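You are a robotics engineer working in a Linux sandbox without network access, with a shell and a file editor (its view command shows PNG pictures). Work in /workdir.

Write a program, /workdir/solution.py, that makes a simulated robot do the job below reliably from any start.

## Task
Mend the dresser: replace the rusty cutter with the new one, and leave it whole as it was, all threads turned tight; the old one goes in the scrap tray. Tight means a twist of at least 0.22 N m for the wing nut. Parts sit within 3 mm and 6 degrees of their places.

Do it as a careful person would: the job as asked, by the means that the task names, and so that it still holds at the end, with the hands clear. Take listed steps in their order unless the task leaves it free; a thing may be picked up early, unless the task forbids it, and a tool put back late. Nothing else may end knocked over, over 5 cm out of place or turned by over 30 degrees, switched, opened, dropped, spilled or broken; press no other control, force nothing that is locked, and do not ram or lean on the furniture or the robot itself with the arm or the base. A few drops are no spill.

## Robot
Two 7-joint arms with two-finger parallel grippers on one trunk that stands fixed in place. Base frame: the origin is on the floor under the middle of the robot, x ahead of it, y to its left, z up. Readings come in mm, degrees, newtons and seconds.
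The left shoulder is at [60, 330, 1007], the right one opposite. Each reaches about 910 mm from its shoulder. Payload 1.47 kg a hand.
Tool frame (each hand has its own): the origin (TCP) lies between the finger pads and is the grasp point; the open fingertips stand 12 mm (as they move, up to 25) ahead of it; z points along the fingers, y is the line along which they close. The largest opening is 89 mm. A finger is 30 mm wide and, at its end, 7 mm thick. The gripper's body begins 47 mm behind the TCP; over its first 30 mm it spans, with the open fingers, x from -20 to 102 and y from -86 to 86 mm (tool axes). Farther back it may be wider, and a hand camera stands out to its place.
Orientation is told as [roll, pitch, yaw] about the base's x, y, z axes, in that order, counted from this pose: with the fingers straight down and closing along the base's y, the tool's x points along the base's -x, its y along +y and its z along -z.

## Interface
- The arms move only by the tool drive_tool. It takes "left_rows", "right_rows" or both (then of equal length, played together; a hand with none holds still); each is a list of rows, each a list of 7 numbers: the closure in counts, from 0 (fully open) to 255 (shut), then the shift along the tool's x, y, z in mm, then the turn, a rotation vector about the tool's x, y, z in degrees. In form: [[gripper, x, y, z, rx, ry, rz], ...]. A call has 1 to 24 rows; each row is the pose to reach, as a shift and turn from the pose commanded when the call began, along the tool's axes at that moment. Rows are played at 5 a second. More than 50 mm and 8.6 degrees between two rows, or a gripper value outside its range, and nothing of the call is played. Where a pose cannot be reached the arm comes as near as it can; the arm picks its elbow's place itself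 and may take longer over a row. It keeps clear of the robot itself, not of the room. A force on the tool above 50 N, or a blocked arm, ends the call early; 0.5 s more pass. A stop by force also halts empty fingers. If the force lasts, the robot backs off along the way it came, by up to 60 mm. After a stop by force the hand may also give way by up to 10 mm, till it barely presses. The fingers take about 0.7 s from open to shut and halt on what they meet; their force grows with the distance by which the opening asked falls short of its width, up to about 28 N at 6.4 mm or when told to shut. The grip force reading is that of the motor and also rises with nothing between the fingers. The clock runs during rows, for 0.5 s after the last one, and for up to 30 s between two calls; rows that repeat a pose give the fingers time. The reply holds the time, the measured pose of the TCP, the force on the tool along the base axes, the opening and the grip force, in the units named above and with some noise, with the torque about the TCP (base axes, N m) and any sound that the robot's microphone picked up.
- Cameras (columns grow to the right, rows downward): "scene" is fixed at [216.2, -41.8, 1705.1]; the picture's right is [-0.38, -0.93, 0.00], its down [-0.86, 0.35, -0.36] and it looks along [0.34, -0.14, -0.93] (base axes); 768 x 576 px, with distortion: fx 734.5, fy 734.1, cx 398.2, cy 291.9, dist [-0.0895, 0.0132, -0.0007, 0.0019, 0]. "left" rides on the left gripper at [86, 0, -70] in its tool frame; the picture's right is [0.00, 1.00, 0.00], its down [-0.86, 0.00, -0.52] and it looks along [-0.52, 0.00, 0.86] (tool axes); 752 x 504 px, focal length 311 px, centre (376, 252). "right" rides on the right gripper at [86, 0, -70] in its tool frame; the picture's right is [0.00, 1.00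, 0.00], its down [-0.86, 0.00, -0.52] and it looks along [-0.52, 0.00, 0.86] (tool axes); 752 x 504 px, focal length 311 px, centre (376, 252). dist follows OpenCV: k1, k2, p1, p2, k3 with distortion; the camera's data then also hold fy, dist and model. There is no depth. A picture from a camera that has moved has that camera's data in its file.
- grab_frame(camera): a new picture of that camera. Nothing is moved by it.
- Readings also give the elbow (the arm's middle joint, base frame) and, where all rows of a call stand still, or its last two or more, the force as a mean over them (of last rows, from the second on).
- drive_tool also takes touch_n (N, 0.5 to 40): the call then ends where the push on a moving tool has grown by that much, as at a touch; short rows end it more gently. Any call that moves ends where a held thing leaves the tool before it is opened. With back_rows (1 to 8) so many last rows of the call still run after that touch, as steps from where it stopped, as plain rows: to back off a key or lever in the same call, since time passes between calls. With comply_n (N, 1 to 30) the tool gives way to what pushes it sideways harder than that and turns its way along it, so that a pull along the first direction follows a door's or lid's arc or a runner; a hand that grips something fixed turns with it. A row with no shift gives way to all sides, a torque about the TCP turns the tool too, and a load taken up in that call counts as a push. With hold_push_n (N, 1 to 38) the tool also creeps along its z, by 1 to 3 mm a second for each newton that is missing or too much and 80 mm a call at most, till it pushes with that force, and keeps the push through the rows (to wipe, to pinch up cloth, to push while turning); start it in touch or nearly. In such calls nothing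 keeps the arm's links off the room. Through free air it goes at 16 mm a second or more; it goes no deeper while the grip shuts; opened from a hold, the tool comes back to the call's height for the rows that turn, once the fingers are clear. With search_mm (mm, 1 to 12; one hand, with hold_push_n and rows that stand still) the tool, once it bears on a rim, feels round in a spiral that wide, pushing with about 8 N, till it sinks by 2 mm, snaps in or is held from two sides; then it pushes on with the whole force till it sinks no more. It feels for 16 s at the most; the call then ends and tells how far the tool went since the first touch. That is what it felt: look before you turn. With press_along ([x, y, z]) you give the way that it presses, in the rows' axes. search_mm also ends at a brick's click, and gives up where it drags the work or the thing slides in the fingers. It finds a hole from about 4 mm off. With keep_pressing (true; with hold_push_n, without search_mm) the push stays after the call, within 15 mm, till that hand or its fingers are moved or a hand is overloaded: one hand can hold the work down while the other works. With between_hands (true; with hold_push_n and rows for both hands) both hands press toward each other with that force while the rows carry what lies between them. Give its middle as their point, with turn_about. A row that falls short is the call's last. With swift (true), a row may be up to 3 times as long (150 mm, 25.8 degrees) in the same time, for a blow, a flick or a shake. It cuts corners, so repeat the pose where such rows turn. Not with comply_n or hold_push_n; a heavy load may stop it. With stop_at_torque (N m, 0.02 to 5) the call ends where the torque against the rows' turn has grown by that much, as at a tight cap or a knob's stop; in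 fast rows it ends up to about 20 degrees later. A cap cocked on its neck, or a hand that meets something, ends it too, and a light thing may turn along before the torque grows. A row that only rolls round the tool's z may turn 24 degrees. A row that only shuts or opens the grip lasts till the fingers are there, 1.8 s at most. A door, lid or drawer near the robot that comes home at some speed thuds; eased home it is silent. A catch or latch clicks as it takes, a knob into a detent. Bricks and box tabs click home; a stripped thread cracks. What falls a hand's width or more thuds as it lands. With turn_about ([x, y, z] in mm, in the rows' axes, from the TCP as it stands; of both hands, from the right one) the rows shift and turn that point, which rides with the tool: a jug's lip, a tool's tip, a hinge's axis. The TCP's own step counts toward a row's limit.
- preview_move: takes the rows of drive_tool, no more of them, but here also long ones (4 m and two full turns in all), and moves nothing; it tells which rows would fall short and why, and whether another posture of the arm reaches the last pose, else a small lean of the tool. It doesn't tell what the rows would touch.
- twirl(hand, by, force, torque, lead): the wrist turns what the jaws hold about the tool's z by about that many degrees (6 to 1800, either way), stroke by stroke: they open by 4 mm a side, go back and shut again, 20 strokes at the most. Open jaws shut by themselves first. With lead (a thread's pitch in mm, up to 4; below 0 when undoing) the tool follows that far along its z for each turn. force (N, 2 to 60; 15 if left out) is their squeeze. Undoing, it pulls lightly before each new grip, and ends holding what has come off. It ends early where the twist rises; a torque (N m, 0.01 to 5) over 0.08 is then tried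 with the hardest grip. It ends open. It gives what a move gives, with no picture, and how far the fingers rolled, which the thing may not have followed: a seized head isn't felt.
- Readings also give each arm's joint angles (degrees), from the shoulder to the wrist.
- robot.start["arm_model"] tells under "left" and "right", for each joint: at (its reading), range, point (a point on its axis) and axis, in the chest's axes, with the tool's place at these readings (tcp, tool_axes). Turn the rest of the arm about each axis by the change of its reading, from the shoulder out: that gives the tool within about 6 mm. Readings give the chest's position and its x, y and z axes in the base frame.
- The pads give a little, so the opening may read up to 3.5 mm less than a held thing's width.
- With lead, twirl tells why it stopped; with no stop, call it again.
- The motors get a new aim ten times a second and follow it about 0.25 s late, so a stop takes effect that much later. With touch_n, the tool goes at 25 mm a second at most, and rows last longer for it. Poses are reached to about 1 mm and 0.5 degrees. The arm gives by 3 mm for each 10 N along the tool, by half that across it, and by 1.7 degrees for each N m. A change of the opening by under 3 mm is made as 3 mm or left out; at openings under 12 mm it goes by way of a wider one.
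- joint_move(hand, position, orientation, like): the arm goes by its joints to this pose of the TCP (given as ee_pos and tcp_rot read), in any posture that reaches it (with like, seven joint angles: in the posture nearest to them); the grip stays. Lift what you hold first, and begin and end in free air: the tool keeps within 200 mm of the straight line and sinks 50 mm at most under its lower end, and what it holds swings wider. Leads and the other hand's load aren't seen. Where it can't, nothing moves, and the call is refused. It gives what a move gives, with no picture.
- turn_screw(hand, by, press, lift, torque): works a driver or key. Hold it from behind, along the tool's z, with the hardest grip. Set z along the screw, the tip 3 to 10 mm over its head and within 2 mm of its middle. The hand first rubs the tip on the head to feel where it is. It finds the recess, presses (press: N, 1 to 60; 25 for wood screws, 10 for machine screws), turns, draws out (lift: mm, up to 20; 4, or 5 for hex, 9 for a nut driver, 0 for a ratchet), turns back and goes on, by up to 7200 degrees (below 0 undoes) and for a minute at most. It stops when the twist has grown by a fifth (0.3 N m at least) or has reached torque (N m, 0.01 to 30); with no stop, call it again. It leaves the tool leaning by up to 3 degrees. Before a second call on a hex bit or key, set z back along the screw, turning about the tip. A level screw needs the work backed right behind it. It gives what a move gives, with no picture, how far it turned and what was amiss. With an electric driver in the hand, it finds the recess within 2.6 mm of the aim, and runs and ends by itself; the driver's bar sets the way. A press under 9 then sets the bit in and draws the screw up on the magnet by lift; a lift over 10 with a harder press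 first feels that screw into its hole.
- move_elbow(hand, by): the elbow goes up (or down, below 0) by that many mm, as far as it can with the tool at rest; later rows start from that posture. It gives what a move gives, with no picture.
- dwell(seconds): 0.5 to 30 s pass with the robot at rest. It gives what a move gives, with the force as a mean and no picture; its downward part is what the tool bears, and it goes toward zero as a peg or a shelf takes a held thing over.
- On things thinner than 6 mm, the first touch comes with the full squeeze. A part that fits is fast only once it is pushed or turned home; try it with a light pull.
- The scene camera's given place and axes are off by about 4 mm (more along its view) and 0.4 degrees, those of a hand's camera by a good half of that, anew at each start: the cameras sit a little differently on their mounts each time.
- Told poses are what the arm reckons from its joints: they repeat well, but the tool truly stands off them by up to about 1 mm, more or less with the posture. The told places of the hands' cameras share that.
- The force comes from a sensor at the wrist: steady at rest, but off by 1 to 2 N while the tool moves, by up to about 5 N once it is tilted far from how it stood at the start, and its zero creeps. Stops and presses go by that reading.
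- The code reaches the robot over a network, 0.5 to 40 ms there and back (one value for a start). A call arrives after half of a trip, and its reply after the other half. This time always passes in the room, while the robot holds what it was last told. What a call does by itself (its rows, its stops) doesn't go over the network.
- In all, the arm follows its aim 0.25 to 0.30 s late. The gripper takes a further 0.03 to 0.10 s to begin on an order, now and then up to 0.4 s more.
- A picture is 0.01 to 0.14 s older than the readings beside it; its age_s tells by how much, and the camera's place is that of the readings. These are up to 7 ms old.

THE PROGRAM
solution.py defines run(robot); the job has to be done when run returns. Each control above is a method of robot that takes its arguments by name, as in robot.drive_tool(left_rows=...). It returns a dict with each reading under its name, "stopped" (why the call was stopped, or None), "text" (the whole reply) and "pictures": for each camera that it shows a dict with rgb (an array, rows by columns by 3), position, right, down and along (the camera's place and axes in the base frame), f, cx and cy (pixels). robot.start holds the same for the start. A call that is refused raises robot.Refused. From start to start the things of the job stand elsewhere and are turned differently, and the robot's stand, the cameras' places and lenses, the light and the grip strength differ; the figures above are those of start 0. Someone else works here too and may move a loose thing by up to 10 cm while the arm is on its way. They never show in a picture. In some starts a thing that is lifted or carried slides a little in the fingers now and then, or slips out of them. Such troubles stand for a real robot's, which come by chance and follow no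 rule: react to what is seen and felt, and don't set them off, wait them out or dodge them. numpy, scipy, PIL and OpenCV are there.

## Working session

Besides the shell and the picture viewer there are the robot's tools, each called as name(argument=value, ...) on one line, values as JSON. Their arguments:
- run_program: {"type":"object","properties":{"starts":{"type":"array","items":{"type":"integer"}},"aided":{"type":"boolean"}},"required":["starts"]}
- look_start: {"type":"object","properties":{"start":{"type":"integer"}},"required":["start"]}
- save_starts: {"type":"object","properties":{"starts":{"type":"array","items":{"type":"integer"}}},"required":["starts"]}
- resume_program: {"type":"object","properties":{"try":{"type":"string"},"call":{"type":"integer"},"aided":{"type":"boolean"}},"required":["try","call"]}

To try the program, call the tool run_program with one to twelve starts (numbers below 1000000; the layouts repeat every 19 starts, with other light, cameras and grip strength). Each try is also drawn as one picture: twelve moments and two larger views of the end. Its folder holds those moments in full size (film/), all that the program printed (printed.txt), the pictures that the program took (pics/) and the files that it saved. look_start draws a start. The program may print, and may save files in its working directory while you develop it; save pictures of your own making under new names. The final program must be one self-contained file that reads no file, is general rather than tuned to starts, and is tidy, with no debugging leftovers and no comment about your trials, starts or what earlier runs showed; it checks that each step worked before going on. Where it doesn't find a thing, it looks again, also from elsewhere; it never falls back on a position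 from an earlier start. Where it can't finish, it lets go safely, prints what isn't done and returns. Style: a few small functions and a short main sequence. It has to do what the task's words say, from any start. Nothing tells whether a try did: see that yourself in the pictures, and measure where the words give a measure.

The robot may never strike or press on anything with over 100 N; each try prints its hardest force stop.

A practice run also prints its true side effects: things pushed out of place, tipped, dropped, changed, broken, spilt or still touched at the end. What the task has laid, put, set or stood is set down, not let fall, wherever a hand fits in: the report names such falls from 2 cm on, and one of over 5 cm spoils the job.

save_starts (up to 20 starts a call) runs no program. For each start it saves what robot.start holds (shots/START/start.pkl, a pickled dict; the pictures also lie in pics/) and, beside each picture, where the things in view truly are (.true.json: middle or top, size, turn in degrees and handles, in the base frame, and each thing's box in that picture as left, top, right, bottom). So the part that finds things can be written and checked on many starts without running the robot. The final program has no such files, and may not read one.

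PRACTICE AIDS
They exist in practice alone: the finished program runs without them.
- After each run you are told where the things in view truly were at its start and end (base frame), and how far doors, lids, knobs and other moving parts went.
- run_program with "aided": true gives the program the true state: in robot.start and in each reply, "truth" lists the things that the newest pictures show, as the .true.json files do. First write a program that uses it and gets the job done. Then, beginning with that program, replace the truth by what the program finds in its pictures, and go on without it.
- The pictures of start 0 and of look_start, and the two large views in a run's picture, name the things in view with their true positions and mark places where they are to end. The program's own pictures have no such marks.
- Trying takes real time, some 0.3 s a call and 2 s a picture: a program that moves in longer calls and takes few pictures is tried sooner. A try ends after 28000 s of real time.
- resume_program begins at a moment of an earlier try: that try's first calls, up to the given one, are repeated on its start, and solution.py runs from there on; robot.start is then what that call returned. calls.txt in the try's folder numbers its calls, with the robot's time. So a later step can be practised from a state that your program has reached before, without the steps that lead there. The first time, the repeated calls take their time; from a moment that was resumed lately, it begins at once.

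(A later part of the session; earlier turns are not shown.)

```bash
cd /workdir/dev; wc -l main.py; sed -n 1,470p main.py
```

```text
930 main.py
"""Mend the dresser: swap its rusty cutter for the new one. Lengths are in mm, angles in degrees.

The right hand does the work. Things are found by laying models of their edges on its camera's pictures.
"""
from dataclasses import dataclass

import cv2
import numpy as np
from numpy.linalg import inv, norm
from scipy import ndimage
from scipy.optimize import least_squares
from scipy.spatial import ConvexHull
from scipy.spatial.transform import Rotation


class Setback(Exception):
    """A step did not work and may be tried again."""


# ---------------------------------------------------------------- poses and shapes

def frame(at=(0, 0, 0), yaw=0., pitch=0., roll=0.):
    pose = np.eye(4)
    pose[:3, :3] = Rotation.from_euler("xyz", [roll, pitch, yaw], degrees=True).as_matrix()
    pose[:3, 3] = at
    return pose


def motion(six):
    """The pose that a shift and a rotation vector lead to."""
    pose = frame(six[:3])
    pose[:3, :3] = Rotation.from_rotvec(six[3:], degrees=True).as_matrix()
    return pose


def between(start, end):
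    """The shift and rotation vector from one pose to another, in the first one's axes."""
    change = inv(start) @ end
    return np.r_[change[:3, 3], Rotation.from_matrix(change[:3, :3]).as_rotvec(degrees=True)]


def put(pose, points):
    return np.asarray(points) @ pose[:3, :3].T + pose[:3, 3]


def yaw_of(pose):
    return np.degrees(np.arctan2(-pose[0, 1], pose[1, 1]))


def wrap(angle):
    return (angle + 180) % 360 - 180


def raised(pose, by):
    return frame((0, 0, by)) @ pose


def grid(reach, gap):
    steps = np.arange(-(reach // gap), reach // gap + 1) * gap
    return np.array([(x, y, 0) for x in steps for y in steps])


class Shape:
    """Convex bodies, given by their corners. Only the drawn ones have edges to look for."""

    def __init__(self, drawn, plain=(), gap=1.5):
        self.bodies = [np.array(body, float) for body in (*drawn, *plain)]
        hulls = [ConvexHull(body) for body in self.bodies]
        faces = [np.unique(hull.equations.round(6), axis=0) for hull in hulls]
        self.faces, self.firsts = np.vstack(faces), np.cumsum([0] + [len(f) for f in faces[:-1]])
        self.middle = self.bodies[0].mean(0)
        self.inner = np.vstack([.7 * body + .3 * body.mean(0) for body in self.bodies[:3] if np.ptp(body[:, 2]) > 1])
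        self.edges = np.array([edge for hull in hulls[:len(drawn)] for edge in self.along(hull, gap)])

    @staticmethod
    def along(hull, gap):
        """Points along the hull's edges, each with its direction and the normals of the faces that meet there."""
        for (face, corner), other in np.ndenumerate(hull.neighbors):
            sides = hull.equations[[face, other], :3]
            if face < other and sides[0] @ sides[1] < .9999:
                a, b = hull.points[np.delete(hull.simplices[face], corner)]
                count = round(norm(b - a) / gap)
                yield from ([a + (b - a) * (n + .5) / count, (b - a) / norm(b - a), *sides] for n in range(count))

    def hides(self, eye, points):
        slope = (points - eye) @ self.faces[:, :3].T + 1e-9
        cut = -(self.faces @ np.r_[eye, 1] + .15) / slope
        enters = np.maximum.reduceat(np.where(slope < 0, cut, 0), self.firsts, 1)
        leaves = np.minimum.reduceat(np.where(slope > 0, cut, 1), self.firsts, 1)
        return (enters < leaves.clip(max=1)).any(1)

    def distance(self, points):
        return np.maximum.reduceat(points @ self.faces[:, :3].T + self.faces[:, 3], self.firsts, 1).min(1)


def prism(outline, low, high):
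    return [(x, y, z) for x, y, *_ in outline for z in (low, high)]


def circle(radius, x=0., y=0., count=20):
    return [(x + radius * np.cos(a), y + radius * np.sin(a)) for a in np.arange(count) * 2 * np.pi / count]


def oblong(back, front, half, corner=0.):
    return [p for x in (back + corner, front - corner) for y in (corner - half, half - corner)
            for p in (circle(corner, x, y) if corner else [(x, y)])]


def ring(radius, z, x=0.):
    return prism(circle(radius, x, count=12), z - .02, z + .02)


def tip_reach(opening):
    return np.interp(opening, [0, 22, 44, 67, 89], [24.5, 25.3, 23.8, 19.7, 12.3])


def gripper(opening):
    """Fingers, links and camera in the tool frame."""
    tip, half = tip_reach(opening), opening / 2
    links = [[(half, tip), (half + 8, tip), (half, tip - 42), (half + 15, tip - 22), (half + 18, tip - 42)],
             [(half + 2, tip - 40), (half + 22, tip - 30), (15, -60), (86, -50)]]
    return [[(x, side * y, z) for y, z in link for x in (-16, 16)] for link in links for side in (-1, 1)]


def cutter(tip):
    """A cutter whose teeth end that wide."""
    tooth = [(13, -2.4, 0), (13, 2.4, 0), (19.4 - tip / 6, tip / 2, 0), (19.4 - tip / 6, -tip / 2, 0)]
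    teeth = [prism(put(frame(yaw=22.5 * n + 11.25), tooth), 16.8, 19.2) for n in range(16)]
    return Shape([prism(circle(13.4), 0, 20), ring(4.7, 20), *teeth], [prism(circle(17), 1, 16.5)], gap=2)


@dataclass(eq=False)
class Part:
    name: str
    shape: Shape
    colour: str
    size: float         # across the patch of colour that it shows
    period: float       # the turn after which it looks the same
    sure: float         # the least score of a true match
    seat: tuple = None  # its place in the dresser's frame
    grips: tuple = ()   # (hand's yaw to it, width, height of the fingertips, whether it can be mounted so)
    walls: Shape = None

    @property
    def turns(self):
        return np.arange(0, self.period, 6 if self.size > 60 else 7.5)


DOWN = frame(pitch=180)
CAMERA_BOX = prism(oblong(20, 102, 25), -77, -47)
WINGS = [[(side * r, y, z) for r, z in ((8, 2), (21, 12), (21, 20), (14, 21), (8, 10)) for y in (-2.2, 2.2)]
         for side in (-1, 1)]
ROUND_GRIPS = [(yaw, 38, 3.5, True) for yaw in range(0, 360, 15)]

NUT = Part("wing nut", Shape([prism(circle(8.5), 0, 10), *WINGS, ring(4.6, 10)]), "gold", 24, 180, .3,
           (0, 0, 0), [(0, 17, 2, True), (180, 17, 2, True), (90, 42, 6, False), (270, 42, 6, False)])
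PLATE = Part("side plate", Shape([prism(oblong(-34, 34, 15), 0, 8), ring(4.6, 8, 18), ring(3.6, 8, -22.5)]), "red", 50,
             360, .45, (-18, 0, -8),
             [(0, 30, 1.5, True), (180, 30, 1.5, True), (90, 68, 1.5, False), (270, 68, 1.5, False)])
OLD = Part("rusty cutter", cutter(2.4), "rust", 36, 22.5, .17, (0, 0, -28), ROUND_GRIPS)
NEW = Part("new cutter", cutter(0), "grey", 36, 22.5, .17, (0, 0, -28), ROUND_GRIPS)
TRAY = Part("scrap tray", Shape([prism(oblong(-55, 55, 50, 10), 0, 28), prism(oblong(-52.5, 52.5, 47.5, 8), 27.98, 28.02)], gap=3),
            "grey", 100, 180, .47,
            walls=Shape([], [put(frame(yaw=yaw), prism(oblong(far - 3, far, 105 - far), 0, 28))
                             for yaw, far in ((0, 55), (90, 50), (180, 55), (270, 50))]))

# The dresser's frame lies on the stud's axis, on top of the side plate; its x points away from the handle.
STAND, STUD_TOP, THREAD_TOP, PITCH, TRAY_FLOOR = 72, 15, 7.5, 1.25, 4
POSTS = [prism(oblong(-52, -29, 15), -28, -8), prism(circle(4, count=12), -28, STUD_TOP), prism(circle(3, -40.5, count=10), -8, 3)]
HANDLE = [prism(oblong(-52, 16, 15, 8), -36, -28), prism(oblong(-200, -52, 13), -36, -12), prism(oblong(-195, 25, 24), -STAND, -36)]
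BODY = Shape(POSTS, HANDLE)
WHOLE = Shape([put(frame(part.seat), body) for part in (PLATE, NUT) for body in part.shape.bodies] + POSTS,
              HANDLE + [prism(circle(17), -28, -8)])


# ---------------------------------------------------------------- seeing

def sample(image, pixels):
    pixels = np.asarray(pixels, np.float32)
    values = cv2.remap(image, pixels.reshape(-1, pixels.shape[-2], 2), None, cv2.INTER_LINEAR)
    return values.reshape(pixels.shape[:-1] + image.shape[2:])


def ramp(value, zero, one):
    return np.clip((value - zero) / (one - zero), 0, 1).astype(np.float32)


def doubled(normals):
    """Directions at twice their angle, so that an edge's two sides count alike."""
    return np.c_[normals[:, 0] ** 2 - normals[:, 1] ** 2, 2 * normals[:, 0] * normals[:, 1]]


class View:
    """A picture from the hand's camera. mount corrects its told place and wood is the bench's tint; all views share them."""

    def __init__(self, picture, tool, opening, mount, wood):
        self.tool, self.mount, self.wood = tool, mount, wood
        self.fingers = (Shape([], gripper(opening)), tool)
        self.told = np.eye(4)
        self.told[:3] = np.array([picture[key] for key in ("right", "down", "along", "position")]).T
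        self.lens = np.array([[picture["f"], 0, picture["cx"] - .5],
                              [0, picture.get("fy", picture["f"]), picture["cy"] - .5], [0, 0, 1]])
        rgb = np.asarray(picture["rgb"], np.float32)
        if np.any(picture.get("dist")):
            rgb = cv2.undistort(rgb, self.lens, np.array(picture["dist"], float))
        rgb = cv2.GaussianBlur(rgb, (0, 0), .6)
        self.light, self.tint = rgb.mean(2), np.log((rgb[..., [0, 2]] + 4) / (rgb[..., [1]] + 4))
        layers = np.dstack([np.log(self.light + 15), cv2.GaussianBlur(self.tint, (0, 0), .6)])
        dx, dy = (cv2.Scharr(layers, -1, *order) / 32 for order in ((1, 0), (0, 1)))
        self.edges = np.dstack([(dx * dx - dy * dy).sum(2), (2 * dx * dy).sum(2)])
        self.lines = self.edges / ((dx * dx + dy * dy).sum(2, keepdims=True) + .04 ** 2)
        self.masks = {}

    @property
    def camera(self):
        return self.told @ motion(self.mount)

    def pixels(self, points):
        rays = put(inv(self.camera), points) @ self.lens.T
        return rays[..., :2] / rays[..., 2:].clip(min=1)

    def on_level(self, pixel, z):
        camera = self.camera
        ray = camera[:3, :3] @ inv(self.lens) @ np.r_[pixel, 1]
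        return camera[:3, 3] + ray * (z - camera[2, 3]) / min(ray[2], -1e-3)

    def colour(self, name):
        """How much each pixel looks like that colour, from 0 to 1."""
        key = name, *self.wood
        if key not in self.masks:
            red, blue = np.moveaxis(self.tint - self.wood, 2, 0)
            warm = red + .6 * blue
            limits = {"red": [(red, .3, .5), (blue, -.45, -.3)],
                      "gold": [(blue, -.25, -.45), (red, .6, .45)],
                      "rust": [(warm, .06, .16), (red, .75, .55), (blue, -.45, -.3)],
                      "grey": [(blue - red, .08, .22)],
                      "wood": [(blue - red, .2, .14), (warm, .12, .08), (blue, -.4, -.3)]}[name]
            self.masks[key] = np.prod([ramp(*limit) for limit in limits + [(self.light, 8, 20)]], 0)
        return self.masks[key]

    def shows(self, points, others):
        """Which points lie in the picture and behind neither the fingers nor the other (shape, pose) pairs."""
        pixels, eye = self.pixels(points), self.camera[:3, 3]
        shown = np.all((pixels > 4) & (pixels < np.array(self.light.shape[::-1]) - 8), 1)
        for shape, pose in [self.fingers, *others]:
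            shown[shown] = ~shape.hides(put(inv(pose), eye), put(inv(pose), points[shown]))
        return shown

    def outline(self, shape, pose, others):
        """Points on a thing's visible edges, with their pixels and their normals in the picture."""
        front = (shape.edges[:, 2:] * (put(inv(pose), self.camera[:3, 3]) - shape.edges[:, :1])).sum(2) > 0
        sharp = (shape.edges[:, 2] * shape.edges[:, 3]).sum(1) < .5
        edges = shape.edges[(front[:, 0] != front[:, 1]) | (front[:, 0] & sharp)]
        edges = edges[self.shows(put(pose, edges[:, 0]), [(shape, pose), *others])]
        points = put(pose, edges[:, 0])
        pixels = self.pixels(points)
        along = self.pixels(put(pose, edges[:, 0] + .1 * edges[:, 1])) - pixels
        return points, pixels, along[:, ::-1] * [1, -1] / (norm(along, axis=1, keepdims=True) + 1e-9)

    def uncovered(self, others=()):
        """The mask of pixels in which neither the fingers nor the other things stand."""
        mask = np.ones(self.light.shape, np.uint8)
        for shape, pose in [self.fingers, *others]:
            for body in shape.bodies:
                cv2.fillConvexPoly(mask, cv2.convexHull(self.pixels(put(pose, body)).clip(-9e3, 9e3).astype(np.int32)), 0)
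        return cv2.erode(mask, np.ones((7, 7), np.uint8))


def blobs(mask, size):
    """The pixels at which the mask has patches of about that size, the clearest first."""
    blob = cv2.GaussianBlur(mask, (0, 0), size / 3) - cv2.GaussianBlur(mask, (0, 0), size / 1.5)
    rows, columns = np.nonzero((blob >= ndimage.maximum_filter(blob, int(size))) & (blob > .02))
    return np.c_[columns, rows][np.argsort(-blob[rows, columns])]


def scan(view, shape, pose, others=(), colour=None, shifts=np.zeros((1, 3))):
    """The score and pose of the shift at which a thing's edges and colour match the view best."""
    points, pixels, normals = view.outline(shape, pose, others)
    if len(points) < 30:
        return -1., pose
    some, middle = np.linspace(0, len(points) - 1, 150).astype(int), points.mean(0)
    moves = (view.pixels(middle + shifts) - view.pixels(middle))[:, None]
    score = (sample(view.lines, pixels[some] + moves) * doubled(normals[some])).sum(2).mean(1)
    inner = put(pose, shape.inner)
    inner = inner[view.shows(inner, others)]
    if colour:
        score += .5 * (sample(view.colour(colour), view.pixels(inner) + moves).mean(1) if len(inner) else 0) - .5
    return score.max(), frame(shifts[score.argmax()]) @ pose


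def fit(view, shape, pose, others, give, axes=np.eye(4)):
    """Shift and turn a thing till its edges lie on the view's; give is its leeway along and about the axes."""
    pivot = axes.copy()
    pivot[:3, 3] = put(pose, shape.middle)
    firmness, change, now = (np.array(give) + 1e-6) ** -2., np.zeros(6), pose
    for width in np.r_[np.geomspace(2.5, .9, 8), .9, .9]:
        points, pixels, normals = view.outline(shape, now, others)
        if len(points) < 30:
            break
        offsets = np.linspace(-2.5, 2.5, 21) * width
        edge = sample(view.edges, pixels[:, None] + offsets[:, None] * normals[:, None]) * doubled(normals)[:, None]
        pull = edge.sum(2).clip(min=0) ** 1.5 * np.exp(-(offsets / width) ** 2) + 1e-12
        miss, strength = pull @ offsets / pull.sum(1), pull.max(1) ** (2 / 3)
        weight = strength / (strength + .05 ** 2) / (width ** 2 + 4 * miss ** 2)
        slope = np.stack([((view.pixels(points + d / 10) - pixels) * normals).sum(1) * 10 for d in np.eye(3)], 1)
        rows = np.hstack([slope @ axes[:3, :3], np.radians(np.cross(points - pivot[:3, 3], slope)) @ axes[:3, :3]])
        change += np.linalg.solve(rows.T * weight @ rows + np.diag(firmness), rows.T @ (weight * miss) - firmness * change)
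        now = pivot @ motion(change) @ inv(pivot) @ pose
    return now


def match(view, part, guesses, shifts, others, give=(5, 5, 0, 0, 0, 10), axes=np.eye(4)):
    """The score and pose of the part's best match near any of the guessed poses."""
    rough = sorted((scan(view, part.shape, pose, others, part.colour, shifts) for pose in guesses), key=lambda m: -m[0])
    fine = [fit(view, part.shape, pose, others, give, axes) for _, pose in rough[:3]]
    return max((scan(view, part.shape, pose, others, part.colour) for pose in fine), key=lambda m: m[0])


def guess_dresser(views):
    """The score and pose at which a gold nut sits on the end of a long red body in all views."""
    body = [(x, y, 0) for x in (-48, -32, -26, 12) for y in (-10, 10)] + [(x, y, -13) for x in range(-195, -55, 10) for y in (-7, 7)]
    beside = [(x, y, -13) for x in range(-190, 10, 25) for y in (-36, 36)] + [(-220, 0, -13), (40, 0, 0)]
    nut = [(0, -6.5, 10), (0, 6.5, 10), (16, 0, 18), (-16, 0, 18)]
    turns, found = np.arange(0, 360, 3), [(0, None)]
    tests = [(np.array([put(frame(yaw=turn), points) for turn in turns]), colour, weight)
             for points, colour, weight in ((body, "red", 1), (beside, "red", -1), (nut, "gold", .4))]
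    for view in views:
        for pixel in blobs(view.colour("gold"), 30)[:10]:
            places = np.array([view.on_level(pixel, view.tool[2, 3] - depth) - [0, 0, 9] for depth in range(60, 450, 6)])
            score = sum(weight * sample(other.colour(colour), other.pixels(places[:, None, None] + points)).mean(2)
                        for other in views for points, colour, weight in tests) / len(views)
            place, turn = np.unravel_index(score.argmax(), score.shape)
            found.append((score.max(), frame(places[place], turns[turn])))
    return max(found, key=lambda m: m[0])


def calibrate(views, pose, height_give):
    """The dresser's pose that suits the views, with those that show it; sets the camera's mount to suit them too."""
    marks, mount = np.vstack([WHOLE.bodies[0], [(-20, 0, 20), (20, 0, 20)]]), views[0].mount
    places = [fit(view, WHOLE, scan(view, WHOLE, pose, shifts=grid(24, 1))[1], (), [9, 9, 9, 1, 1, 5]) for view in views]
    seen = {view: view.pixels(put(place, marks)) for view, place in zip(views, places) if scan(view, WHOLE, place)[0] > .45}

    def misses(x):
        mount[:] = x[4:]
        return np.concatenate([(view.pixels(put(frame(x[:3], x[3]), marks)) - pixels).ravel() for view, pixels in seen.items()]
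                              + [x[4:] / [2.5, 2.5, 3, .25, .25, .25], [(x[2] - pose[2, 3]) / height_give]])

    best = least_squares(misses, np.r_[pose[:3, 3], yaw_of(pose), np.zeros(6)], loss="soft_l1", f_scale=2).x
    mount[:] = best[4:]
    return frame(best[:3], best[3]), list(seen)


class Chart:
    """The bench round a point: how far each place is from anything that is not bare wood, and from anything bulky."""
    CELL, SPAN = 3, 110

    def __init__(self, views, centre):
        self.centre = centre
        cells = centre + self.CELL * grid(self.SPAN, 1).reshape(2 * self.SPAN + 1, -1, 3)
        near = norm(cells - centre, axis=2) < 150
        views[0].wood[:] = np.median(np.vstack([sample(view.tint, view.pixels(cells))[near] for view in views]), 0)
        wood = np.max([sample(view.colour("wood") * view.uncovered(), view.pixels(cells)) for view in views], 0)
        patches, _ = ndimage.label(ndimage.binary_opening(ndimage.median_filter(wood, 5) > .5, iterations=2))
        bare = patches == np.bincount(patches[near & (patches > 0)], minlength=1).argmax()
        bulky = ndimage.grey_opening(~bare, size=(45, 45), mode="constant")
        self.bare, self.open = (self.CELL * (ndimage.distance_transform_edt(free) - ndimage.distance_transform_edt(~free))
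                                for free in (bare, ~bulky))

    def room(self, layer, points):
        cells = (np.atleast_2d(points) - self.centre)[:, :2] / self.CELL + self.SPAN
        return ndimage.map_coordinates(layer, cells.T, order=1, cval=-99)


# ---------------------------------------------------------------- moving

SHOULDER = (60, -330)


def posture(tool):
    """Joint angles near which the right arm reaches that pose with its elbow up and inward."""
    x, y = tool[:2, 3] - SHOULDER
    far, bearing = np.hypot(x, y) - 500, np.degrees(np.arctan2(y, x))
    return [bearing - 112 - .27 * far, -45 - .05 * far, 99 + .22 * far, 103 - .245 * far, 40., 71.,
            wrap(155 + bearing + .05 * far - yaw_of(tool))]


def reachable(tool):
    return abs(posture(tool)[6]) < 158 and 230 < norm(tool[:2, 3] - SHOULDER) < 705


class Hand:
    """One arm. aim is the pose that it was last told; part is what it holds."""

    def __init__(self, robot, side):
        self.robot, self.side, self.reply = robot, side, robot.start
        self.aim, self.closure, self.part = self.tool, 0, None
        self.mount, self.wood = np.zeros(6), np.float32([.15, -.2])

    def reading(self, name):
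        return self.reply[f"{self.side}_{name}"]

    @property
    def tool(self):
        return frame(self.reading("ee_pos"), *self.reading("tcp_rot")[::-1]) @ DOWN

    def look(self):
        picture = self.robot.grab_frame(camera=self.side)["pictures"][self.side]
        return View(picture, self.tool, self.reading("opening"), self.mount, self.wood)

    def check(self, may_stop=False):
        """Whether the last call was stopped; an unlooked-for stop or a lost part is a setback."""
        stopped = self.reply["stopped"]
        if self.part and (self.reading("opening") < 5 or "left the tool" in (stopped or "")):
            raise Setback(f"the {self.part.name} slipped from the fingers")
        if stopped and not may_stop:
            raise Setback(stopped)
        return bool(stopped)

    def drive(self, move, steps, rests=0, **how):
        """Shift and turn along the tool's axes; tells whether a touch or a twist ended the move early."""
        move = np.array(move, float)
        rows = [[self.closure, *map(float, move * min(n / steps, 1))] for n in range(1, steps + rests + 1)]
        self.reply = self.robot.drive_tool(**{f"{self.side}_rows": rows}, **how)
        if "hold_push_n" in how:
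            self.aim = self.tool
        else:
            share = between(self.aim, self.tool) @ move / (move @ move + 1e-9) if self.reply["stopped"] else 1
            self.aim = self.aim @ motion(share * move)
        return self.check(may_stop=bool(how))

    def line(self, goal, pace, **how):
        """Go straight to the goal, by pace mm a row; tells whether a touch ended the move early."""
        while True:
            move = between(self.aim, goal)
            steps = int(max(norm(move[:3]) / pace, norm(move[3:]) / 6)) + 1
            stopped = self.drive(move * min(24 / steps, 1), min(steps, 24), **how)
            if stopped or steps <= 24:
                return stopped

    def roll(self, by, rise=0., pace=22, **how):
        return self.drive([0, 0, -rise, 0, 0, -by], int(abs(by) // pace) + 1, **how)

    def travel(self, goal):
        orientation = Rotation.from_matrix((goal @ DOWN)[:3, :3]).as_euler("xyz", degrees=True)
        try:
            self.reply = self.robot.joint_move(hand=self.side, position=goal[:3, 3].tolist(), orientation=orientation.tolist(),
                                               like=[float(angle) for angle in posture(goal)])
        except self.robot.Refused:
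            self.line(goal, 25)
        self.aim = goal if norm(between(self.tool, goal)) < 4 else self.tool
        self.check()

    def jaws(self, opening):
        closure = float(np.clip(255 * (1 - opening / 88.8), 0, 255))
        if closure != self.closure:
            self.closure, self.part = closure, None
            self.drive(np.zeros(6), 1, rests=1)


# ---------------------------------------------------------------- the job

LOOKOUTS = [[(440, -230, 20), (520, -300, 90), (520, -60, 270)], [(400, -60, 20), (560, -130, 90), (500, 60, 290)],
            [(380, -350, 20), (560, -380, 100), (600, -200, 260)]]
LOOKOUT_HEIGHT, HOVER = 1090, 135
TIGHT = .55


class Job:
    def __init__(self, robot):
        self.robot, self.hand = robot, Hand(robot, "right")
```

```bash
cd /workdir/dev; sed -n 470,940p main.py
```

```text
        self.robot, self.hand = robot, Hand(robot, "right")
        self.dresser = self.level = self.chart = self.grasp = None
        self.at, self.last = {}, {}

    def pose_of(self, part):
        return self.hand.aim @ self.grasp if part is self.hand.part else self.at[part]

    def others(self, *but):
        """All that is known to stand about or to be held, as (shape, pose) pairs."""
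        return [(BODY, self.dresser)] + [(part.walls or part.shape, self.pose_of(part)) for part in self.at
                                         if self.pose_of(part) is not None and part not in but]

    def seat(self, part):
        return self.dresser @ frame(part.seat)

    def on_stud(self, part):
        if part is TRAY or self.pose_of(part) is None:
            return False
        x, y, z = put(inv(self.dresser) @ self.pose_of(part), [-part.seat[0], 0, 0])
        return np.hypot(x, y) < 4 and z < STUD_TOP - 1

    def in_tray(self, point):
        return self.at[TRAY] is not None and np.all(abs(put(inv(self.at[TRAY]), point)[:2]) < (50, 45))

    def lose(self, part):
        self.last[part], self.at[part] = self.pose_of(part)[:3, 3], None

    # ---- finding

    def survey(self):
        """Find the dresser from high up, then feel the bench's height and measure both from close by."""
        hand = self.hand
        Hand(self.robot, "left").line(frame((330, 380, LOOKOUT_HEIGHT + 30)) @ DOWN, 35)
        hand.jaws(89)
        hand.line(frame(np.r_[400, -230, LOOKOUT_HEIGHT + 10] - hand.aim[:3, 3]) @ hand.aim, 35)
        for lookouts in LOOKOUTS:
            views = []
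            for x, y, yaw in lookouts:
                hand.travel(frame((x, y, LOOKOUT_HEIGHT), yaw) @ DOWN)
                views.append(hand.look())
            score, pose = guess_dresser(views)
            if score > .7:
                pose, seen = calibrate(views, pose, 50)
                if len(seen) >= 2:
                    break
        else:
            raise Setback("the dresser is not in sight")
        self.dresser, self.level = pose, pose[2, 3] - STAND
        self.chart = Chart(views, raised(pose, -STAND)[:3, 3])
        self.at = {TRAY: None, NEW: None}
        self.dresser = raised(pose, self.feel_bench() - self.level)
        self.level = self.dresser[2, 3] - STAND
        close = []
        for tool in self.across():
            self.go(tool, 58 + STAND)
            close.append(hand.look())
        self.dresser, seen = calibrate(views + close, self.dresser, .1)
        if not all(view in seen for view in close):
            raise Setback("the dresser's head is not clear from close by")
        self.chart = Chart(views, raised(self.dresser, -STAND)[:3, 3])
        self.at.update({part: self.seat(part) for part in (NUT, PLATE, OLD)})
        for view in views[::-1]:
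            self.observe(view, [part for part in (TRAY, NEW) if self.at[part] is None])
        for part in (TRAY, NEW):
            self.locate(part)

    def feel_bench(self):
        """The height at which the shut fingers touch the bare bench."""
        hand, spot = self.hand, frame(self.free_spot(), yaw_of(self.across()[0])) @ DOWN
        self.go(spot)
        hand.jaws(0)
        hand.line(raised(spot, 55), 15, touch_n=6)
        for _ in range(3):
            if hand.line(spot, 1.5, touch_n=3) and abs(hand.tool[2, 3] - tip_reach(0) - self.level) < 15:
                break
        else:
            raise Setback("the bench is not where it seems")
        level = hand.tool[2, 3] - tip_reach(0)
        self.rise()
        hand.jaws(89)
        return level

    def across(self):
        """The two tool poses at the stud whose fingers close across the dresser; screwing on turns from the first to the second."""
        return sorted((self.dresser @ frame(yaw=yaw) @ DOWN for yaw in (0, 180)), key=lambda tool: posture(tool)[6])

    def align(self, view, *more):
        """Take the dresser's place anew from a close view, since the arm's reckoning varies with its posture."""
        others = self.others()[1:] + list(more)
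        pose = fit(view, BODY, scan(view, BODY, self.dresser, others, shifts=grid(3, .5))[1], others, (2, 2, 0, 0, 0, .3))
        if scan(view, BODY, pose, others)[0] > .68:
            self.dresser = pose

    def detect(self, view, part):
        """The score and pose of the part's best match anywhere in the view."""
        others, height = self.others(part), part.shape.middle[2]
        size = .85 * part.size * view.lens[0, 0] / (view.camera[2, 3] - self.level)
        spots = [view.on_level(pixel, self.level + height) - [0, 0, height]
                 for pixel in blobs(view.colour(part.colour) * view.uncovered(others), size)]
        spots = [spot + [0, 0, TRAY_FLOOR * self.in_tray(spot)] for spot in spots if self.chart.room(self.chart.open, spot) > 5]
        shifts = grid(.3 * part.size, max(1, part.size / 40))
        found = [match(view, part, [frame(spot, yaw) for yaw in part.turns], shifts, others) for spot in spots[:4]]
        found = [m for m in found if self.shown(view, part, m[1]) and self.chart.room(self.chart.open, m[1][:3, 3]) > 5]
        if part is not TRAY and part in self.last:
            found.append(self.match_on_stud(view, part, THREAD_TOP if part is NUT else part.seat[2]))
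        return max([(0, None)] + found, key=lambda m: m[0])

    def match_on_stud(self, view, part, height):
        guesses = [self.dresser @ frame(yaw=yaw) @ frame((*part.seat[:2], height)) for yaw in part.turns]
        return match(view, part, guesses, grid(2, 1), self.others(part))

    def shown(self, view, part, pose):
        return view.shows(put(pose, part.shape.inner), self.others(part)).mean() > .55

    def observe(self, view=None, parts=None):
        """Bring the places of the parts (all loose ones, if none are named) up to date; gives those that were seen."""
        view, seen = view or self.hand.look(), []
        for part in [p for p in self.at if not self.on_stud(p)] if parts is None else parts:
            pose, score = self.at[part], 0
            if part is self.hand.part:
                continue
            if pose is not None:
                if not self.shown(view, part, pose):
                    continue
                score, pose = match(view, part, [pose @ frame(yaw=yaw) for yaw in (-7.5, 0, 7.5)], grid(5, 1), self.others(part))
                if score < part.sure:
                    self.lose(part)
            if score < part.sure:
                score, pose = self.detect(view, part)
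            if score >= part.sure:
                self.at[part] = pose
                seen.append(part)
        return seen

    def locate(self, part):
        """The part's pose; if that is not known, look for it from several sides, first where it was last."""
        last = self.last.get(part, self.dresser[:3, 3])
        spots = sorted(put(frame(self.dresser[:3, 3] - (55, 0, 0)), grid(110, 110) * (.5, 1, 1)), key=lambda spot: norm(spot - last))
        for tool in [frame(spot - side[:3, 3]) @ side @ frame((40, 0, 0)) for spot in spots[:5] for side in self.across()]:
            if self.at[part] is None and reachable(tool):
                self.go(tool, 210)
                self.hand.jaws(89)
                self.observe()
        if self.at[part] is None:
            raise Setback(f"the {part.name} is not in sight")
        return self.at[part]

    # ---- planning

    def free_spot(self):
        """A place on the bare bench beside the dresser, well away from everything, on the robot's side if possible."""
        spots = put(self.dresser @ frame((-60, 0, -STAND)), grid(160, 10))
        room = np.min([shape.distance(put(inv(pose), spots + [0, 0, 5])) for shape, pose in self.others(self.hand.part)], 0)
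        room = np.minimum(room, self.chart.room(self.chart.bare, spots)).clip(max=75)
        far = norm(spots[:, :2] - SHOULDER, axis=1)
        return spots[np.argmax(room - .08 * norm(spots - self.dresser[:3, 3], axis=1) - .1 * far - (far - 640).clip(min=0))]

    def merit(self, tool, opening, part):
        """How well the hand fits in at that pose: below 0 where it would meet something."""
        if not reachable(tool):
            return -99
        points = put(tool, Shape([*gripper(opening), CAMERA_BOX], gap=8).edges[:, 0])
        hard = min(shape.distance(put(inv(pose), points)).min() for shape, pose in self.others(part))
        soft = (self.chart.room(self.chart.open, points) + .25 * (points[:, 2] - self.level)).min()
        return min(hard, soft, 10) - 1 + min(soft, 30) / 30 - abs(posture(tool)[6] - posture(self.hand.aim)[6]) / 300

    def choose_grip(self, part, pose):
        """The tool pose, the opening to come down with, the width between the pads and whether it suits mounting."""
        options = []
        for yaw, width, tips, direct in part.grips:
            yaw += yaw_of(pose if part.period > 90 else self.dresser)
            tool = frame(pose[:3, 3] + [0, 0, tips + tip_reach(width)], yaw) @ DOWN
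            for margin in (8, 3):
                merit = self.merit(tool, width + 2 * margin, part)
                options.append((merit + (merit > 0) * (10 * direct + margin / 2), (tool, width + 2 * margin, width, direct)))
        return max(options, key=lambda option: option[0])[1]

    # ---- handling

    def rise(self, pace=20):
        height = self.level + HOVER - self.hand.aim[2, 3]
        if height > 6:
            self.hand.line(raised(self.hand.aim, height), pace)

    def go(self, tool, height=HOVER):
        """Travel to that height over a pose, turning the hand at the end that has more room."""
        hand, goal = self.hand, raised(tool, self.level + height - tool[2, 3])
        self.rise()
        here, there = self.chart.room(self.chart.open, [hand.aim[:3, 3], goal[:3, 3]])
        if min(here, there) < 70:
            tight, roomy = (hand.aim, goal) if here < there else (goal, hand.aim)
            hand.travel(frame(roomy[:3, 3] - tight[:3, 3]) @ tight)
        if norm(between(hand.aim, goal)) > .5:
            hand.travel(goal)

    def lower(self, goal):
        """Bring the hand down through free air; a touch that lasts is a setback."""
        for _ in range(3):
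            rest = self.hand.reading("wrist_force")
            if not self.hand.line(goal, 5, touch_n=6):
                return
            if norm(np.subtract(self.hand.reading("wrist_force"), rest)) > 2:
                break
        raise Setback("something is in the hand's way")

    def grip(self, part, width):
        hand = self.hand
        hand.jaws(0)
        if not -4 < hand.reading("opening") - width < 3:
            hand.jaws(max(width, hand.reading("opening")) + 12)
            self.lose(part)
            raise Setback(f"the fingers did not close on the {part.name}")
        hand.part, self.grasp = part, inv(hand.aim) @ self.at[part]

    def let_go(self, margin):
        hand = self.hand
        self.at[hand.part] = self.pose_of(hand.part)
        hand.jaws(hand.reading("opening") + 2 * margin)

    def approach(self, part):
        """Hover over the part till it is seen to stay put."""
        for _ in range(5):
            pose = self.locate(part)
            self.go(self.choose_grip(part, pose)[0])
            if self.on_stud(part) or part in self.observe() and norm((self.at[part] - pose)[:3, 3]) < 12:
                return
        raise Setback(f"the {part.name} does not stay in sight")

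    def take(self, part):
        """Pick a part up from where it is; tells whether the grip suits mounting."""
        self.approach(part)
        pose = self.at[part]
        tool, opening, width, direct = self.choose_grip(part, pose)
        self.go(tool)
        self.hand.jaws(opening)
        self.lower(tool)
        if not self.on_stud(part):
            if part not in self.observe(parts=[part]) or norm((self.at[part] - pose)[:3, 3]) > 3:
                raise Setback(f"the {part.name} is no longer between the fingers")
        self.grip(part, width)
        self.rise(6)
        return direct

    def set_down(self, spot):
        """Set the held part down there, let go and see where it is."""
        hand, part = self.hand, self.hand.part
        tools = [frame(spot, yaw) @ DOWN for yaw in np.arange(0, 360, 15) + yaw_of(self.dresser)]
        tools = [frame(spot - (tool @ self.grasp)[:3, 3]) @ tool for tool in tools]
        tool = max(tools, key=lambda t: self.merit(t, hand.reading("opening") + 12, part))
        self.go(tool)
        self.lower(raised(tool, 12))
        for _ in range(3):
            if hand.line(raised(tool, -6), 1.5, touch_n=3) and hand.aim[2, 3] - tool[2, 3] < 7:
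                break
        else:
            raise Setback(f"the {part.name} does not come to rest there")
        self.let_go(6)
        self.at[part] = frame(spot, yaw_of(self.at[part]))
        self.rise()
        self.observe()
        self.locate(part)

    # ---- taking apart

    def reach_nut(self):
        """Bring the open fingers down along the wings of the nut on the stud; gives the hand's turn from its first pose across."""
        first = self.across()[0]
        turned = (yaw_of(first) - yaw_of(self.at[NUT]) + 12) % 180 - 12
        tool = raised(first @ frame(yaw=turned), self.at[NUT][2, 3] - first[2, 3] + 2.5 + tip_reach(17))
        self.go(tool)
        self.hand.jaws(54)
        self.lower(tool)
        return turned

    def comes_free(self):
        """Whether the nut follows a light pull."""
        start = self.hand.tool[2, 3]
        self.hand.drive([0, 0, -3, 0, 0, 0], 2, rests=2)
        free = self.hand.tool[2, 3] - start > 1.5
        self.hand.drive([0, 0, 3, 0, 0, 0], 1)
        return free

    def unscrew(self):
        hand, turn = self.hand, self.reach_nut()
        for _ in range(20):
            self.grip(NUT, 17)
            hand.roll(turn, PITCH * turn / 360)
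            if self.pose_of(NUT)[2, 3] - self.dresser[2, 3] > THREAD_TOP - 2 and self.comes_free():
                return self.rise(4)
            self.let_go(18)
            turn = 180
            hand.roll(-turn)
        raise Setback("the wing nut does not come off")

    def lay_aside(self, part):
        self.locate(part)
        if self.on_stud(part) or self.at[part][2, 3] > self.level + 1:
            self.unscrew() if part is NUT and self.on_stud(NUT) else self.take(part)
            self.set_down(self.free_spot())

    def scrap(self):
        if self.in_tray(self.locate(OLD)[:3, 3]):
            return
        self.take(OLD)
        for _ in range(4):
            tray = self.locate(TRAY)
            self.go(frame(tray[:3, 3] - self.across()[0][:3, 3]) @ self.across()[0])
            if TRAY in self.observe(parts=[TRAY]) and norm((self.at[TRAY] - tray)[:3, 3]) < 15:
                break
        else:
            raise Setback("the scrap tray does not stay in sight")
        self.set_down(put(self.at[TRAY], [0, 0, TRAY_FLOOR]))
        if not self.in_tray(self.at[OLD][:3, 3]):
            raise Setback("the rusty cutter is not in the tray")

    # ---- putting together

    def sight_held(self):
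        """See how the part sits in the fingers, and where the dresser is from here."""
        part, view = self.hand.part, self.hand.look()
        pose, pads = view.tool @ self.grasp, view.tool @ frame((0, 0, 20))
        guesses = [pads @ frame(pitch=pitch) @ inv(pads) @ pose @ frame(yaw=yaw)
                   for pitch in (-10, -5, 0, 5, 10) for yaw in ((0,) if part is PLATE else (-7.5, 0, 7.5))]
        shifts = np.array([(x, y / 2, 0) for x in range(-9, 10) for y in range(-4, 5)]) @ view.tool[:3, :3].T
        score, pose = match(view, part, guesses, shifts, (), (3, 1, 3, .5, 4, 6), view.tool)
        if score < part.sure:
            raise Setback(f"the {part.name} sits askew in the fingers")
        self.grasp = inv(view.tool) @ pose
        self.align(view)

    def over_stud(self, part, height):
        """The tool pose that holds the part upright over the stud, with its foot at that height in the dresser's frame."""
        spin = wrap(yaw_of(self.across()[0]) - yaw_of(self.dresser @ inv(self.grasp)))
        spin = round(spin / part.period) * part.period
        return self.dresser @ frame((*part.seat[:2], height), spin) @ inv(self.grasp)

    def thread_on(self, part, depth):
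        """Lower the held part over the stud till its foot rests at that height in the dresser's frame."""
        hand = self.hand
        self.go(self.over_stud(part, 0))
        for turn in (0, 1.5, -1.5, 0):
            for _ in range(3):
                hand.line(self.over_stud(part, STUD_TOP + 8), 8)
                self.sight_held()
                if norm(between(hand.aim, self.over_stud(part, STUD_TOP + 8))[:3]) < 4:
                    break
            twist = self.dresser @ frame(yaw=turn) @ inv(self.dresser)
            hand.line(twist @ self.over_stud(part, STUD_TOP + 4), 4)
            goal = twist @ self.over_stud(part, depth)
            hand.line(raised(goal, -3), 2, touch_n=6)
            if hand.tool[2, 3] - goal[2, 3] > 3:
                hand.drive(np.zeros(6), 4, hold_push_n=8, search_mm=4)
            if hand.tool[2, 3] - goal[2, 3] < 3:
                return
            hand.line(raised(hand.aim, STUD_TOP + 8 - depth + goal[2, 3] - hand.aim[2, 3]), 4)
        raise Setback(f"the {part.name} does not go onto the stud")

    def seated(self, part, height):
        """Whether a picture from above shows the part on the stud at that height, within 2 mm and 4 degrees."""
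        view = self.hand.look()
        if part is not NUT:
            self.align(view)
        score, pose = self.match_on_stud(view, part, height)
        off = between(self.seat(part), pose)
        self.lose(part)
        if score >= part.sure:
            self.at[part] = pose
        return score >= part.sure and norm(off[:2]) < 2 and (part is not PLATE or abs(off[5]) < 4)

    def mount(self, part):
        depth = THREAD_TOP if part is NUT else part.seat[2]
        self.locate(part)
        if self.on_stud(part):
            self.go(self.across()[0])
            if part is NUT or self.seated(part, depth):
                return
        if not self.take(part):
            self.set_down(self.free_spot())
            if not self.take(part):
                raise Setback(f"there is no room to grip the {part.name}")
        self.thread_on(part, depth)
        self.let_go(8)
        self.rise(10)
        if not self.seated(part, depth):
            raise Setback(f"the {part.name} does not sit in its place")

    def tighten(self, turn):
        """Turn the gripped nut on by that much; tells whether it got tight on the way."""
        hand, end = self.hand, yaw_of(self.hand.aim) - turn
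        while turn > 1:
            room = self.pose_of(NUT)[2, 3] - self.dresser[2, 3]
            if hand.roll(-turn, -min(PITCH * turn / 360, room), pace=12, stop_at_torque=.15):
                for _ in range(14):
                    hand.roll(-4, pace=2, rests=3)
                    if hand.reading("moment")[2] > TIGHT:
                        return True
            turn = wrap(yaw_of(hand.aim) - end - 90) + 90
        return False

    def screw_on(self):
        hand = self.hand
        self.mount(NUT)
        turn = 180 - self.reach_nut()
        for _ in range(20):
            self.grip(NUT, 17)
            tight = self.tighten(turn)
            self.let_go(18)
            if tight:
                break
            turn = 180
            hand.roll(turn)
        else:
            raise Setback("the wing nut does not get tight")
        self.rise(10)
        if not self.seated(NUT, 0):
            raise Setback("the wing nut is not down on the plate")

    def recover(self):
        """After a setback: set down what is held, and lift the empty hand clear."""
        hand = self.hand
        if self.chart is None:
            return
        if hand.part and hand.reading("opening") < 5:
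            self.lose(hand.part)
            hand.jaws(30)
        elif hand.part and self.on_stud(hand.part):
            self.let_go(8)
        elif hand.part:
            self.rise(6)
            self.set_down(self.free_spot())
        self.rise(10)


def persist(job, step):
    """Try a step, again after each setback; tells whether it worked."""
    for attempt in range(7):
        try:
            if attempt:
                job.recover()
            step()
            return True
        except (Setback, job.robot.Refused) as trouble:
            print("Setback:", trouble)
    return False


def run(robot):
    job = Job(robot)
    steps = [("find the dresser, the new cutter and the tray", job.survey),
             ("take the wing nut off", lambda: job.lay_aside(NUT)),
             ("take the side plate off", lambda: job.lay_aside(PLATE)),
             ("put the rusty cutter in the scrap tray", job.scrap),
             ("fit the new cutter", lambda: job.mount(NEW)),
             ("put the side plate back", lambda: job.mount(PLATE)),
             ("screw the wing nut on tight", job.screw_on)]
    for index, (_, step) in enumerate(steps):
        if not persist(job, step):
            persist(job, job.recover)
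            print("Not done:", "; ".join(name for name, _ in steps[index:]))
            return
    print("The dresser is mended.")
```

```bash
cd /workdir/dev; cp main.py main_v2.py; cp main.py ../solution.py; cat hooks.py; echo ------; cat x1.py; echo ------; cat lg.py; echo -----; cat dv.py
```

```text
# ===== development hooks
import builtins, pickle, time, functools
np.set_printoptions(suppress=True, linewidth=200, precision=1)
_S = dict(n=0, calls=0, truth={}, t=0, depth=0)
def log(*a):
    with open('log.txt', 'a') as f: builtins.print('%6.1f #%d' % (_S['t'], _S['calls']), ' ' * _S['depth'], *a, file=f)
def print(*a):
    log('PRINT', *a); builtins.print('t=%.0f #%d' % (_S['t'], _S['calls']), *[str(x)[:110] for x in a])
def fmt(x):
    if isinstance(x, Part): return x.name
    if isinstance(x, np.ndarray) and x.shape == (4, 4): return '<%s y%.1f t%.1f>' % (x[:3, 3].round(1), yaw_of(x), np.degrees(np.arccos(min(1, abs(x[2, 2])))))
    if isinstance(x, (list, tuple)): return '(' + ', '.join(fmt(y) for y in x[:8]) + ')'
    if isinstance(x, (float, np.floating)): return '%.2f' % x
    if isinstance(x, (View, Job, Hand, Shape)): return '.'
    return str(x)
def trace(owner, name, enter=True, nargs=9):
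    f = owner[name] if isinstance(owner, dict) else getattr(owner, name)
    @functools.wraps(f)
    def g(*a, **k):
        if enter: log('>', name, *[fmt(x) for x in a[:nargs]])
        _S['depth'] += 1
        try: r = f(*a, **k)
        finally: _S['depth'] -= 1
        if r is not None or not enter: log('<', name, *([] if enter else [fmt(x) for x in a[:nargs]]), '=', fmt(r))
        return r
    if isinstance(owner, dict): owner[name] = g
    else: setattr(owner, name, g)
for n in 'survey feel_bench take set_down unscrew scrap thread_on screw_on recover mount stand_up lay_aside'.split():
    if hasattr(Job, n): trace(Job, n)
for n in 'free_spot choose_grip comes_free seated detect'.split():
    if hasattr(Job, n): trace(Job, n, False, 3)
trace(globals(), 'match', False, 2); trace(globals(), 'guess_dresser', False, 0); trace(globals(), 'calibrate', False, 0)
_sh = Job.sight_held
def _sh2(self):
    _sh(self); log('grasp', between(DOWN, self.grasp), 'dresser', fmt(self.dresser))
Job.sight_held = _sh2
class Spy:
    def __init__(s, r): s._r = r; s.start = r.start; s.Refused = r.Refused
    def __getattr__(s, name):
        def f(**k):
            r = getattr(s._r, name)(**k); _S['calls'] += 1; r0 = r
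            if name == 'grab_frame':
                r = {**_S.get('last', s.start), **r}
            else: _S['last'] = r
            _S['t'] = r['time']
            snd = [l for l in r['text'].split('\n') if 'sound' in l or 'heard' in l]
            if name == 'grab_frame':
                _S['n'] += 1; _S['truth'] = r.get('truth') or []; d = dict(r['pictures']['right']); d.update(p=np.array(r['right_ee_pos']), R=(frame((0, 0, 0), *r['right_tcp_rot'][::-1]) @ DOWN)[:3, :3], opening=r['right_opening'], truth=r.get('truth'))
                j = _S.get('job')
                if j is not None: d['state'] = dict(mount=j.hand.mount.copy(), wood=j.hand.wood.copy(), dresser=j.dresser, level=j.level, at={p.name: v for p, v in j.at.items() if p is not j.hand.part}, held=j.hand.part and j.hand.part.name, grasp=j.grasp)
                ok, jpg = cv2.imencode('.png', d.pop('rgb')); d['png'] = jpg
                pickle.dump(d, open('v%02d.pkl' % _S['n'], 'wb'))
                log('PIC', _S['n'], r['right_ee_pos'], r['right_tcp_rot'], ' '.join('%s%s/%s/%s' % (t['name'][:4], t['centre'], t.get('yaw'), t.get('tilt')) for t in r.get('truth') or [] if 'centre' in t and t['name'][:4] in ('wing', 'side', 'rust', 'new ', 'scra')))
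            else:
                how = {a: b for a, b in k.items() if a in ('touch_n', 'stop_at_torque', 'search_mm', 'hold_push_n', 'comply_n')}
                log('.', name[:5], how or '', r['right_ee_pos'], r['right_tcp_rot'], 'F', r['right_wrist_force'], 'M', r['right_moment'][2], 'o', r['right_opening'], 'el', int(r['right_elbow'][1]), (r['stopped'] or '')[:150], *snd)
            return r0
        return f
_init = Job.__init__
def _init2(self, robot): _init(self, robot); _S['job'] = self
Job.__init__ = _init2
_run = run
def run(robot):
    t = time.process_time(); _run(Spy(robot)); log('cpu', time.process_time() - t)
------

def run(robot):
    job = Job(robot)
    persist(job, job.survey); persist(job, lambda: job.lay_aside(NUT)); persist(job, lambda: job.lay_aside(PLATE))
    parts = [NUT, NEW, NUT, PLATE]
    for n in range(28):
        if not parts: break
        part = parts[n % len(parts)]
        try:
            job.take(part); job.go(job.over_stud(part, 0)); job.set_down(job.free_spot())
        except Setback as e:
            z = job.hand.tool[:3, 3]
            try:
                job.recover(); job.locate(part); ok = 'found'
            except Setback:
                ok = 'LOST'; parts = [p for p in parts if p is not part]
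            t = [t for t in _S['truth'] if t['name'] == part.name]
            print(n, str(e)[4:30], z.round(), ok, t and (t[0]['centre'], t[0]['tilt']))
------
import sys,re
run=sys.argv[1]; a=int(sys.argv[2]); b=int(sys.argv[3]); pat=sys.argv[4] if len(sys.argv)>4 else None
for l in open(f'/workdir/runs/{run}/log.txt'):
    m=re.match(r'\s*[\d.]+ #(\d+)',l)
    if m and a<=int(m.group(1))<=b:
        l=l.rstrip()
        if 'PIC' in l and pat:
            head=re.match(r'.*?PIC \d+ \[.*?\] \[.*?\]',l).group(0); l=head+' '+' '.join(x for x in re.findall(r'(?:new |side|wing|rust|scra)\[.*?\]/\S+',l) if any(x.startswith(p) for p in pat.split(',')))
        if pat and ('< match' in l or '< detect' in l) and not any(p in l for p in pat.split(',')): continue
        l=re.sub(r'stopped in row (\d+) \(right hand\):',r'STOP\1',l); l=re.sub(r'\.0\b','',l); l=re.sub(r' +',' ',l).replace(', ',',')
        print(l[:230])
-----
import pickle, sys, numpy as np, cv2
sys.path.insert(0,'/workdir/dev')
import main as M
from main import *
np.set_printoptions(suppress=True, linewidth=200, precision=2)
P={p.name:p for p in (NUT,PLATE,OLD,NEW,TRAY)}
def load(run,n):
    d=pickle.load(open(f'/workdir/runs/{run}/v{n:02d}.pkl','rb'))
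    d['rgb']=cv2.imdecode(d['png'],1)
    tool=np.eye(4); tool[:3,:3]=d['R']; tool[:3,3]=d['p']
    s=d['state']
    v=View(d,tool,d['opening'],s['mount'],s['wood']); v.d=d; v.s=s
    v.truth={t['name']:t for t in d.get('truth') or []}
    return v
def draw(v,items=(),scale=3,box=None,others=()):
    im=cv2.resize(v.d['rgb'][...,::-1].copy(),None,fx=scale,fy=scale,interpolation=cv2.INTER_CUBIC)
    for k,(shape,pose) in enumerate(items):
        _,px,_=v.outline(shape,pose,others)
        for p in px: cv2.circle(im,tuple(((p+.5)*scale).astype(int)),1,[(0,255,0),(255,255,0),(255,0,255),(0,255,255),(255,255,255)][k%5],-1)
    if box is not None:
        x0,y0,x1,y1=[int(max(0,b*scale)) for b in box]; im=im[y0:y1,x0:x1]
    return im
def mosaic(ims,cols,path='/tmp/v.png'):
    h=max(i.shape[0] for i in ims); w=max(i.shape[1] for i in ims); rows=-(-len(ims)//cols)
    o=np.zeros((rows*h,cols*w,3),np.uint8)
    for k,i in enumerate(ims): o[k//cols*h:k//cols*h+i.shape[0],k%cols*w:k%cols*w+i.shape[1]]=i
    cv2.imwrite(path,o)
if __name__=='__main__':
    run=sys.argv[1]; sc=float(sys.argv[2]); ims=[]
    for n in sys.argv[3:]:
        v=load(run,int(n)); im=draw(v,scale=sc); cv2.putText(im,n,(5,25),0,.8,(0,255,255),2); ims.append(im)
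    mosaic(ims,max(1,int(1510/(752*sc))))
```

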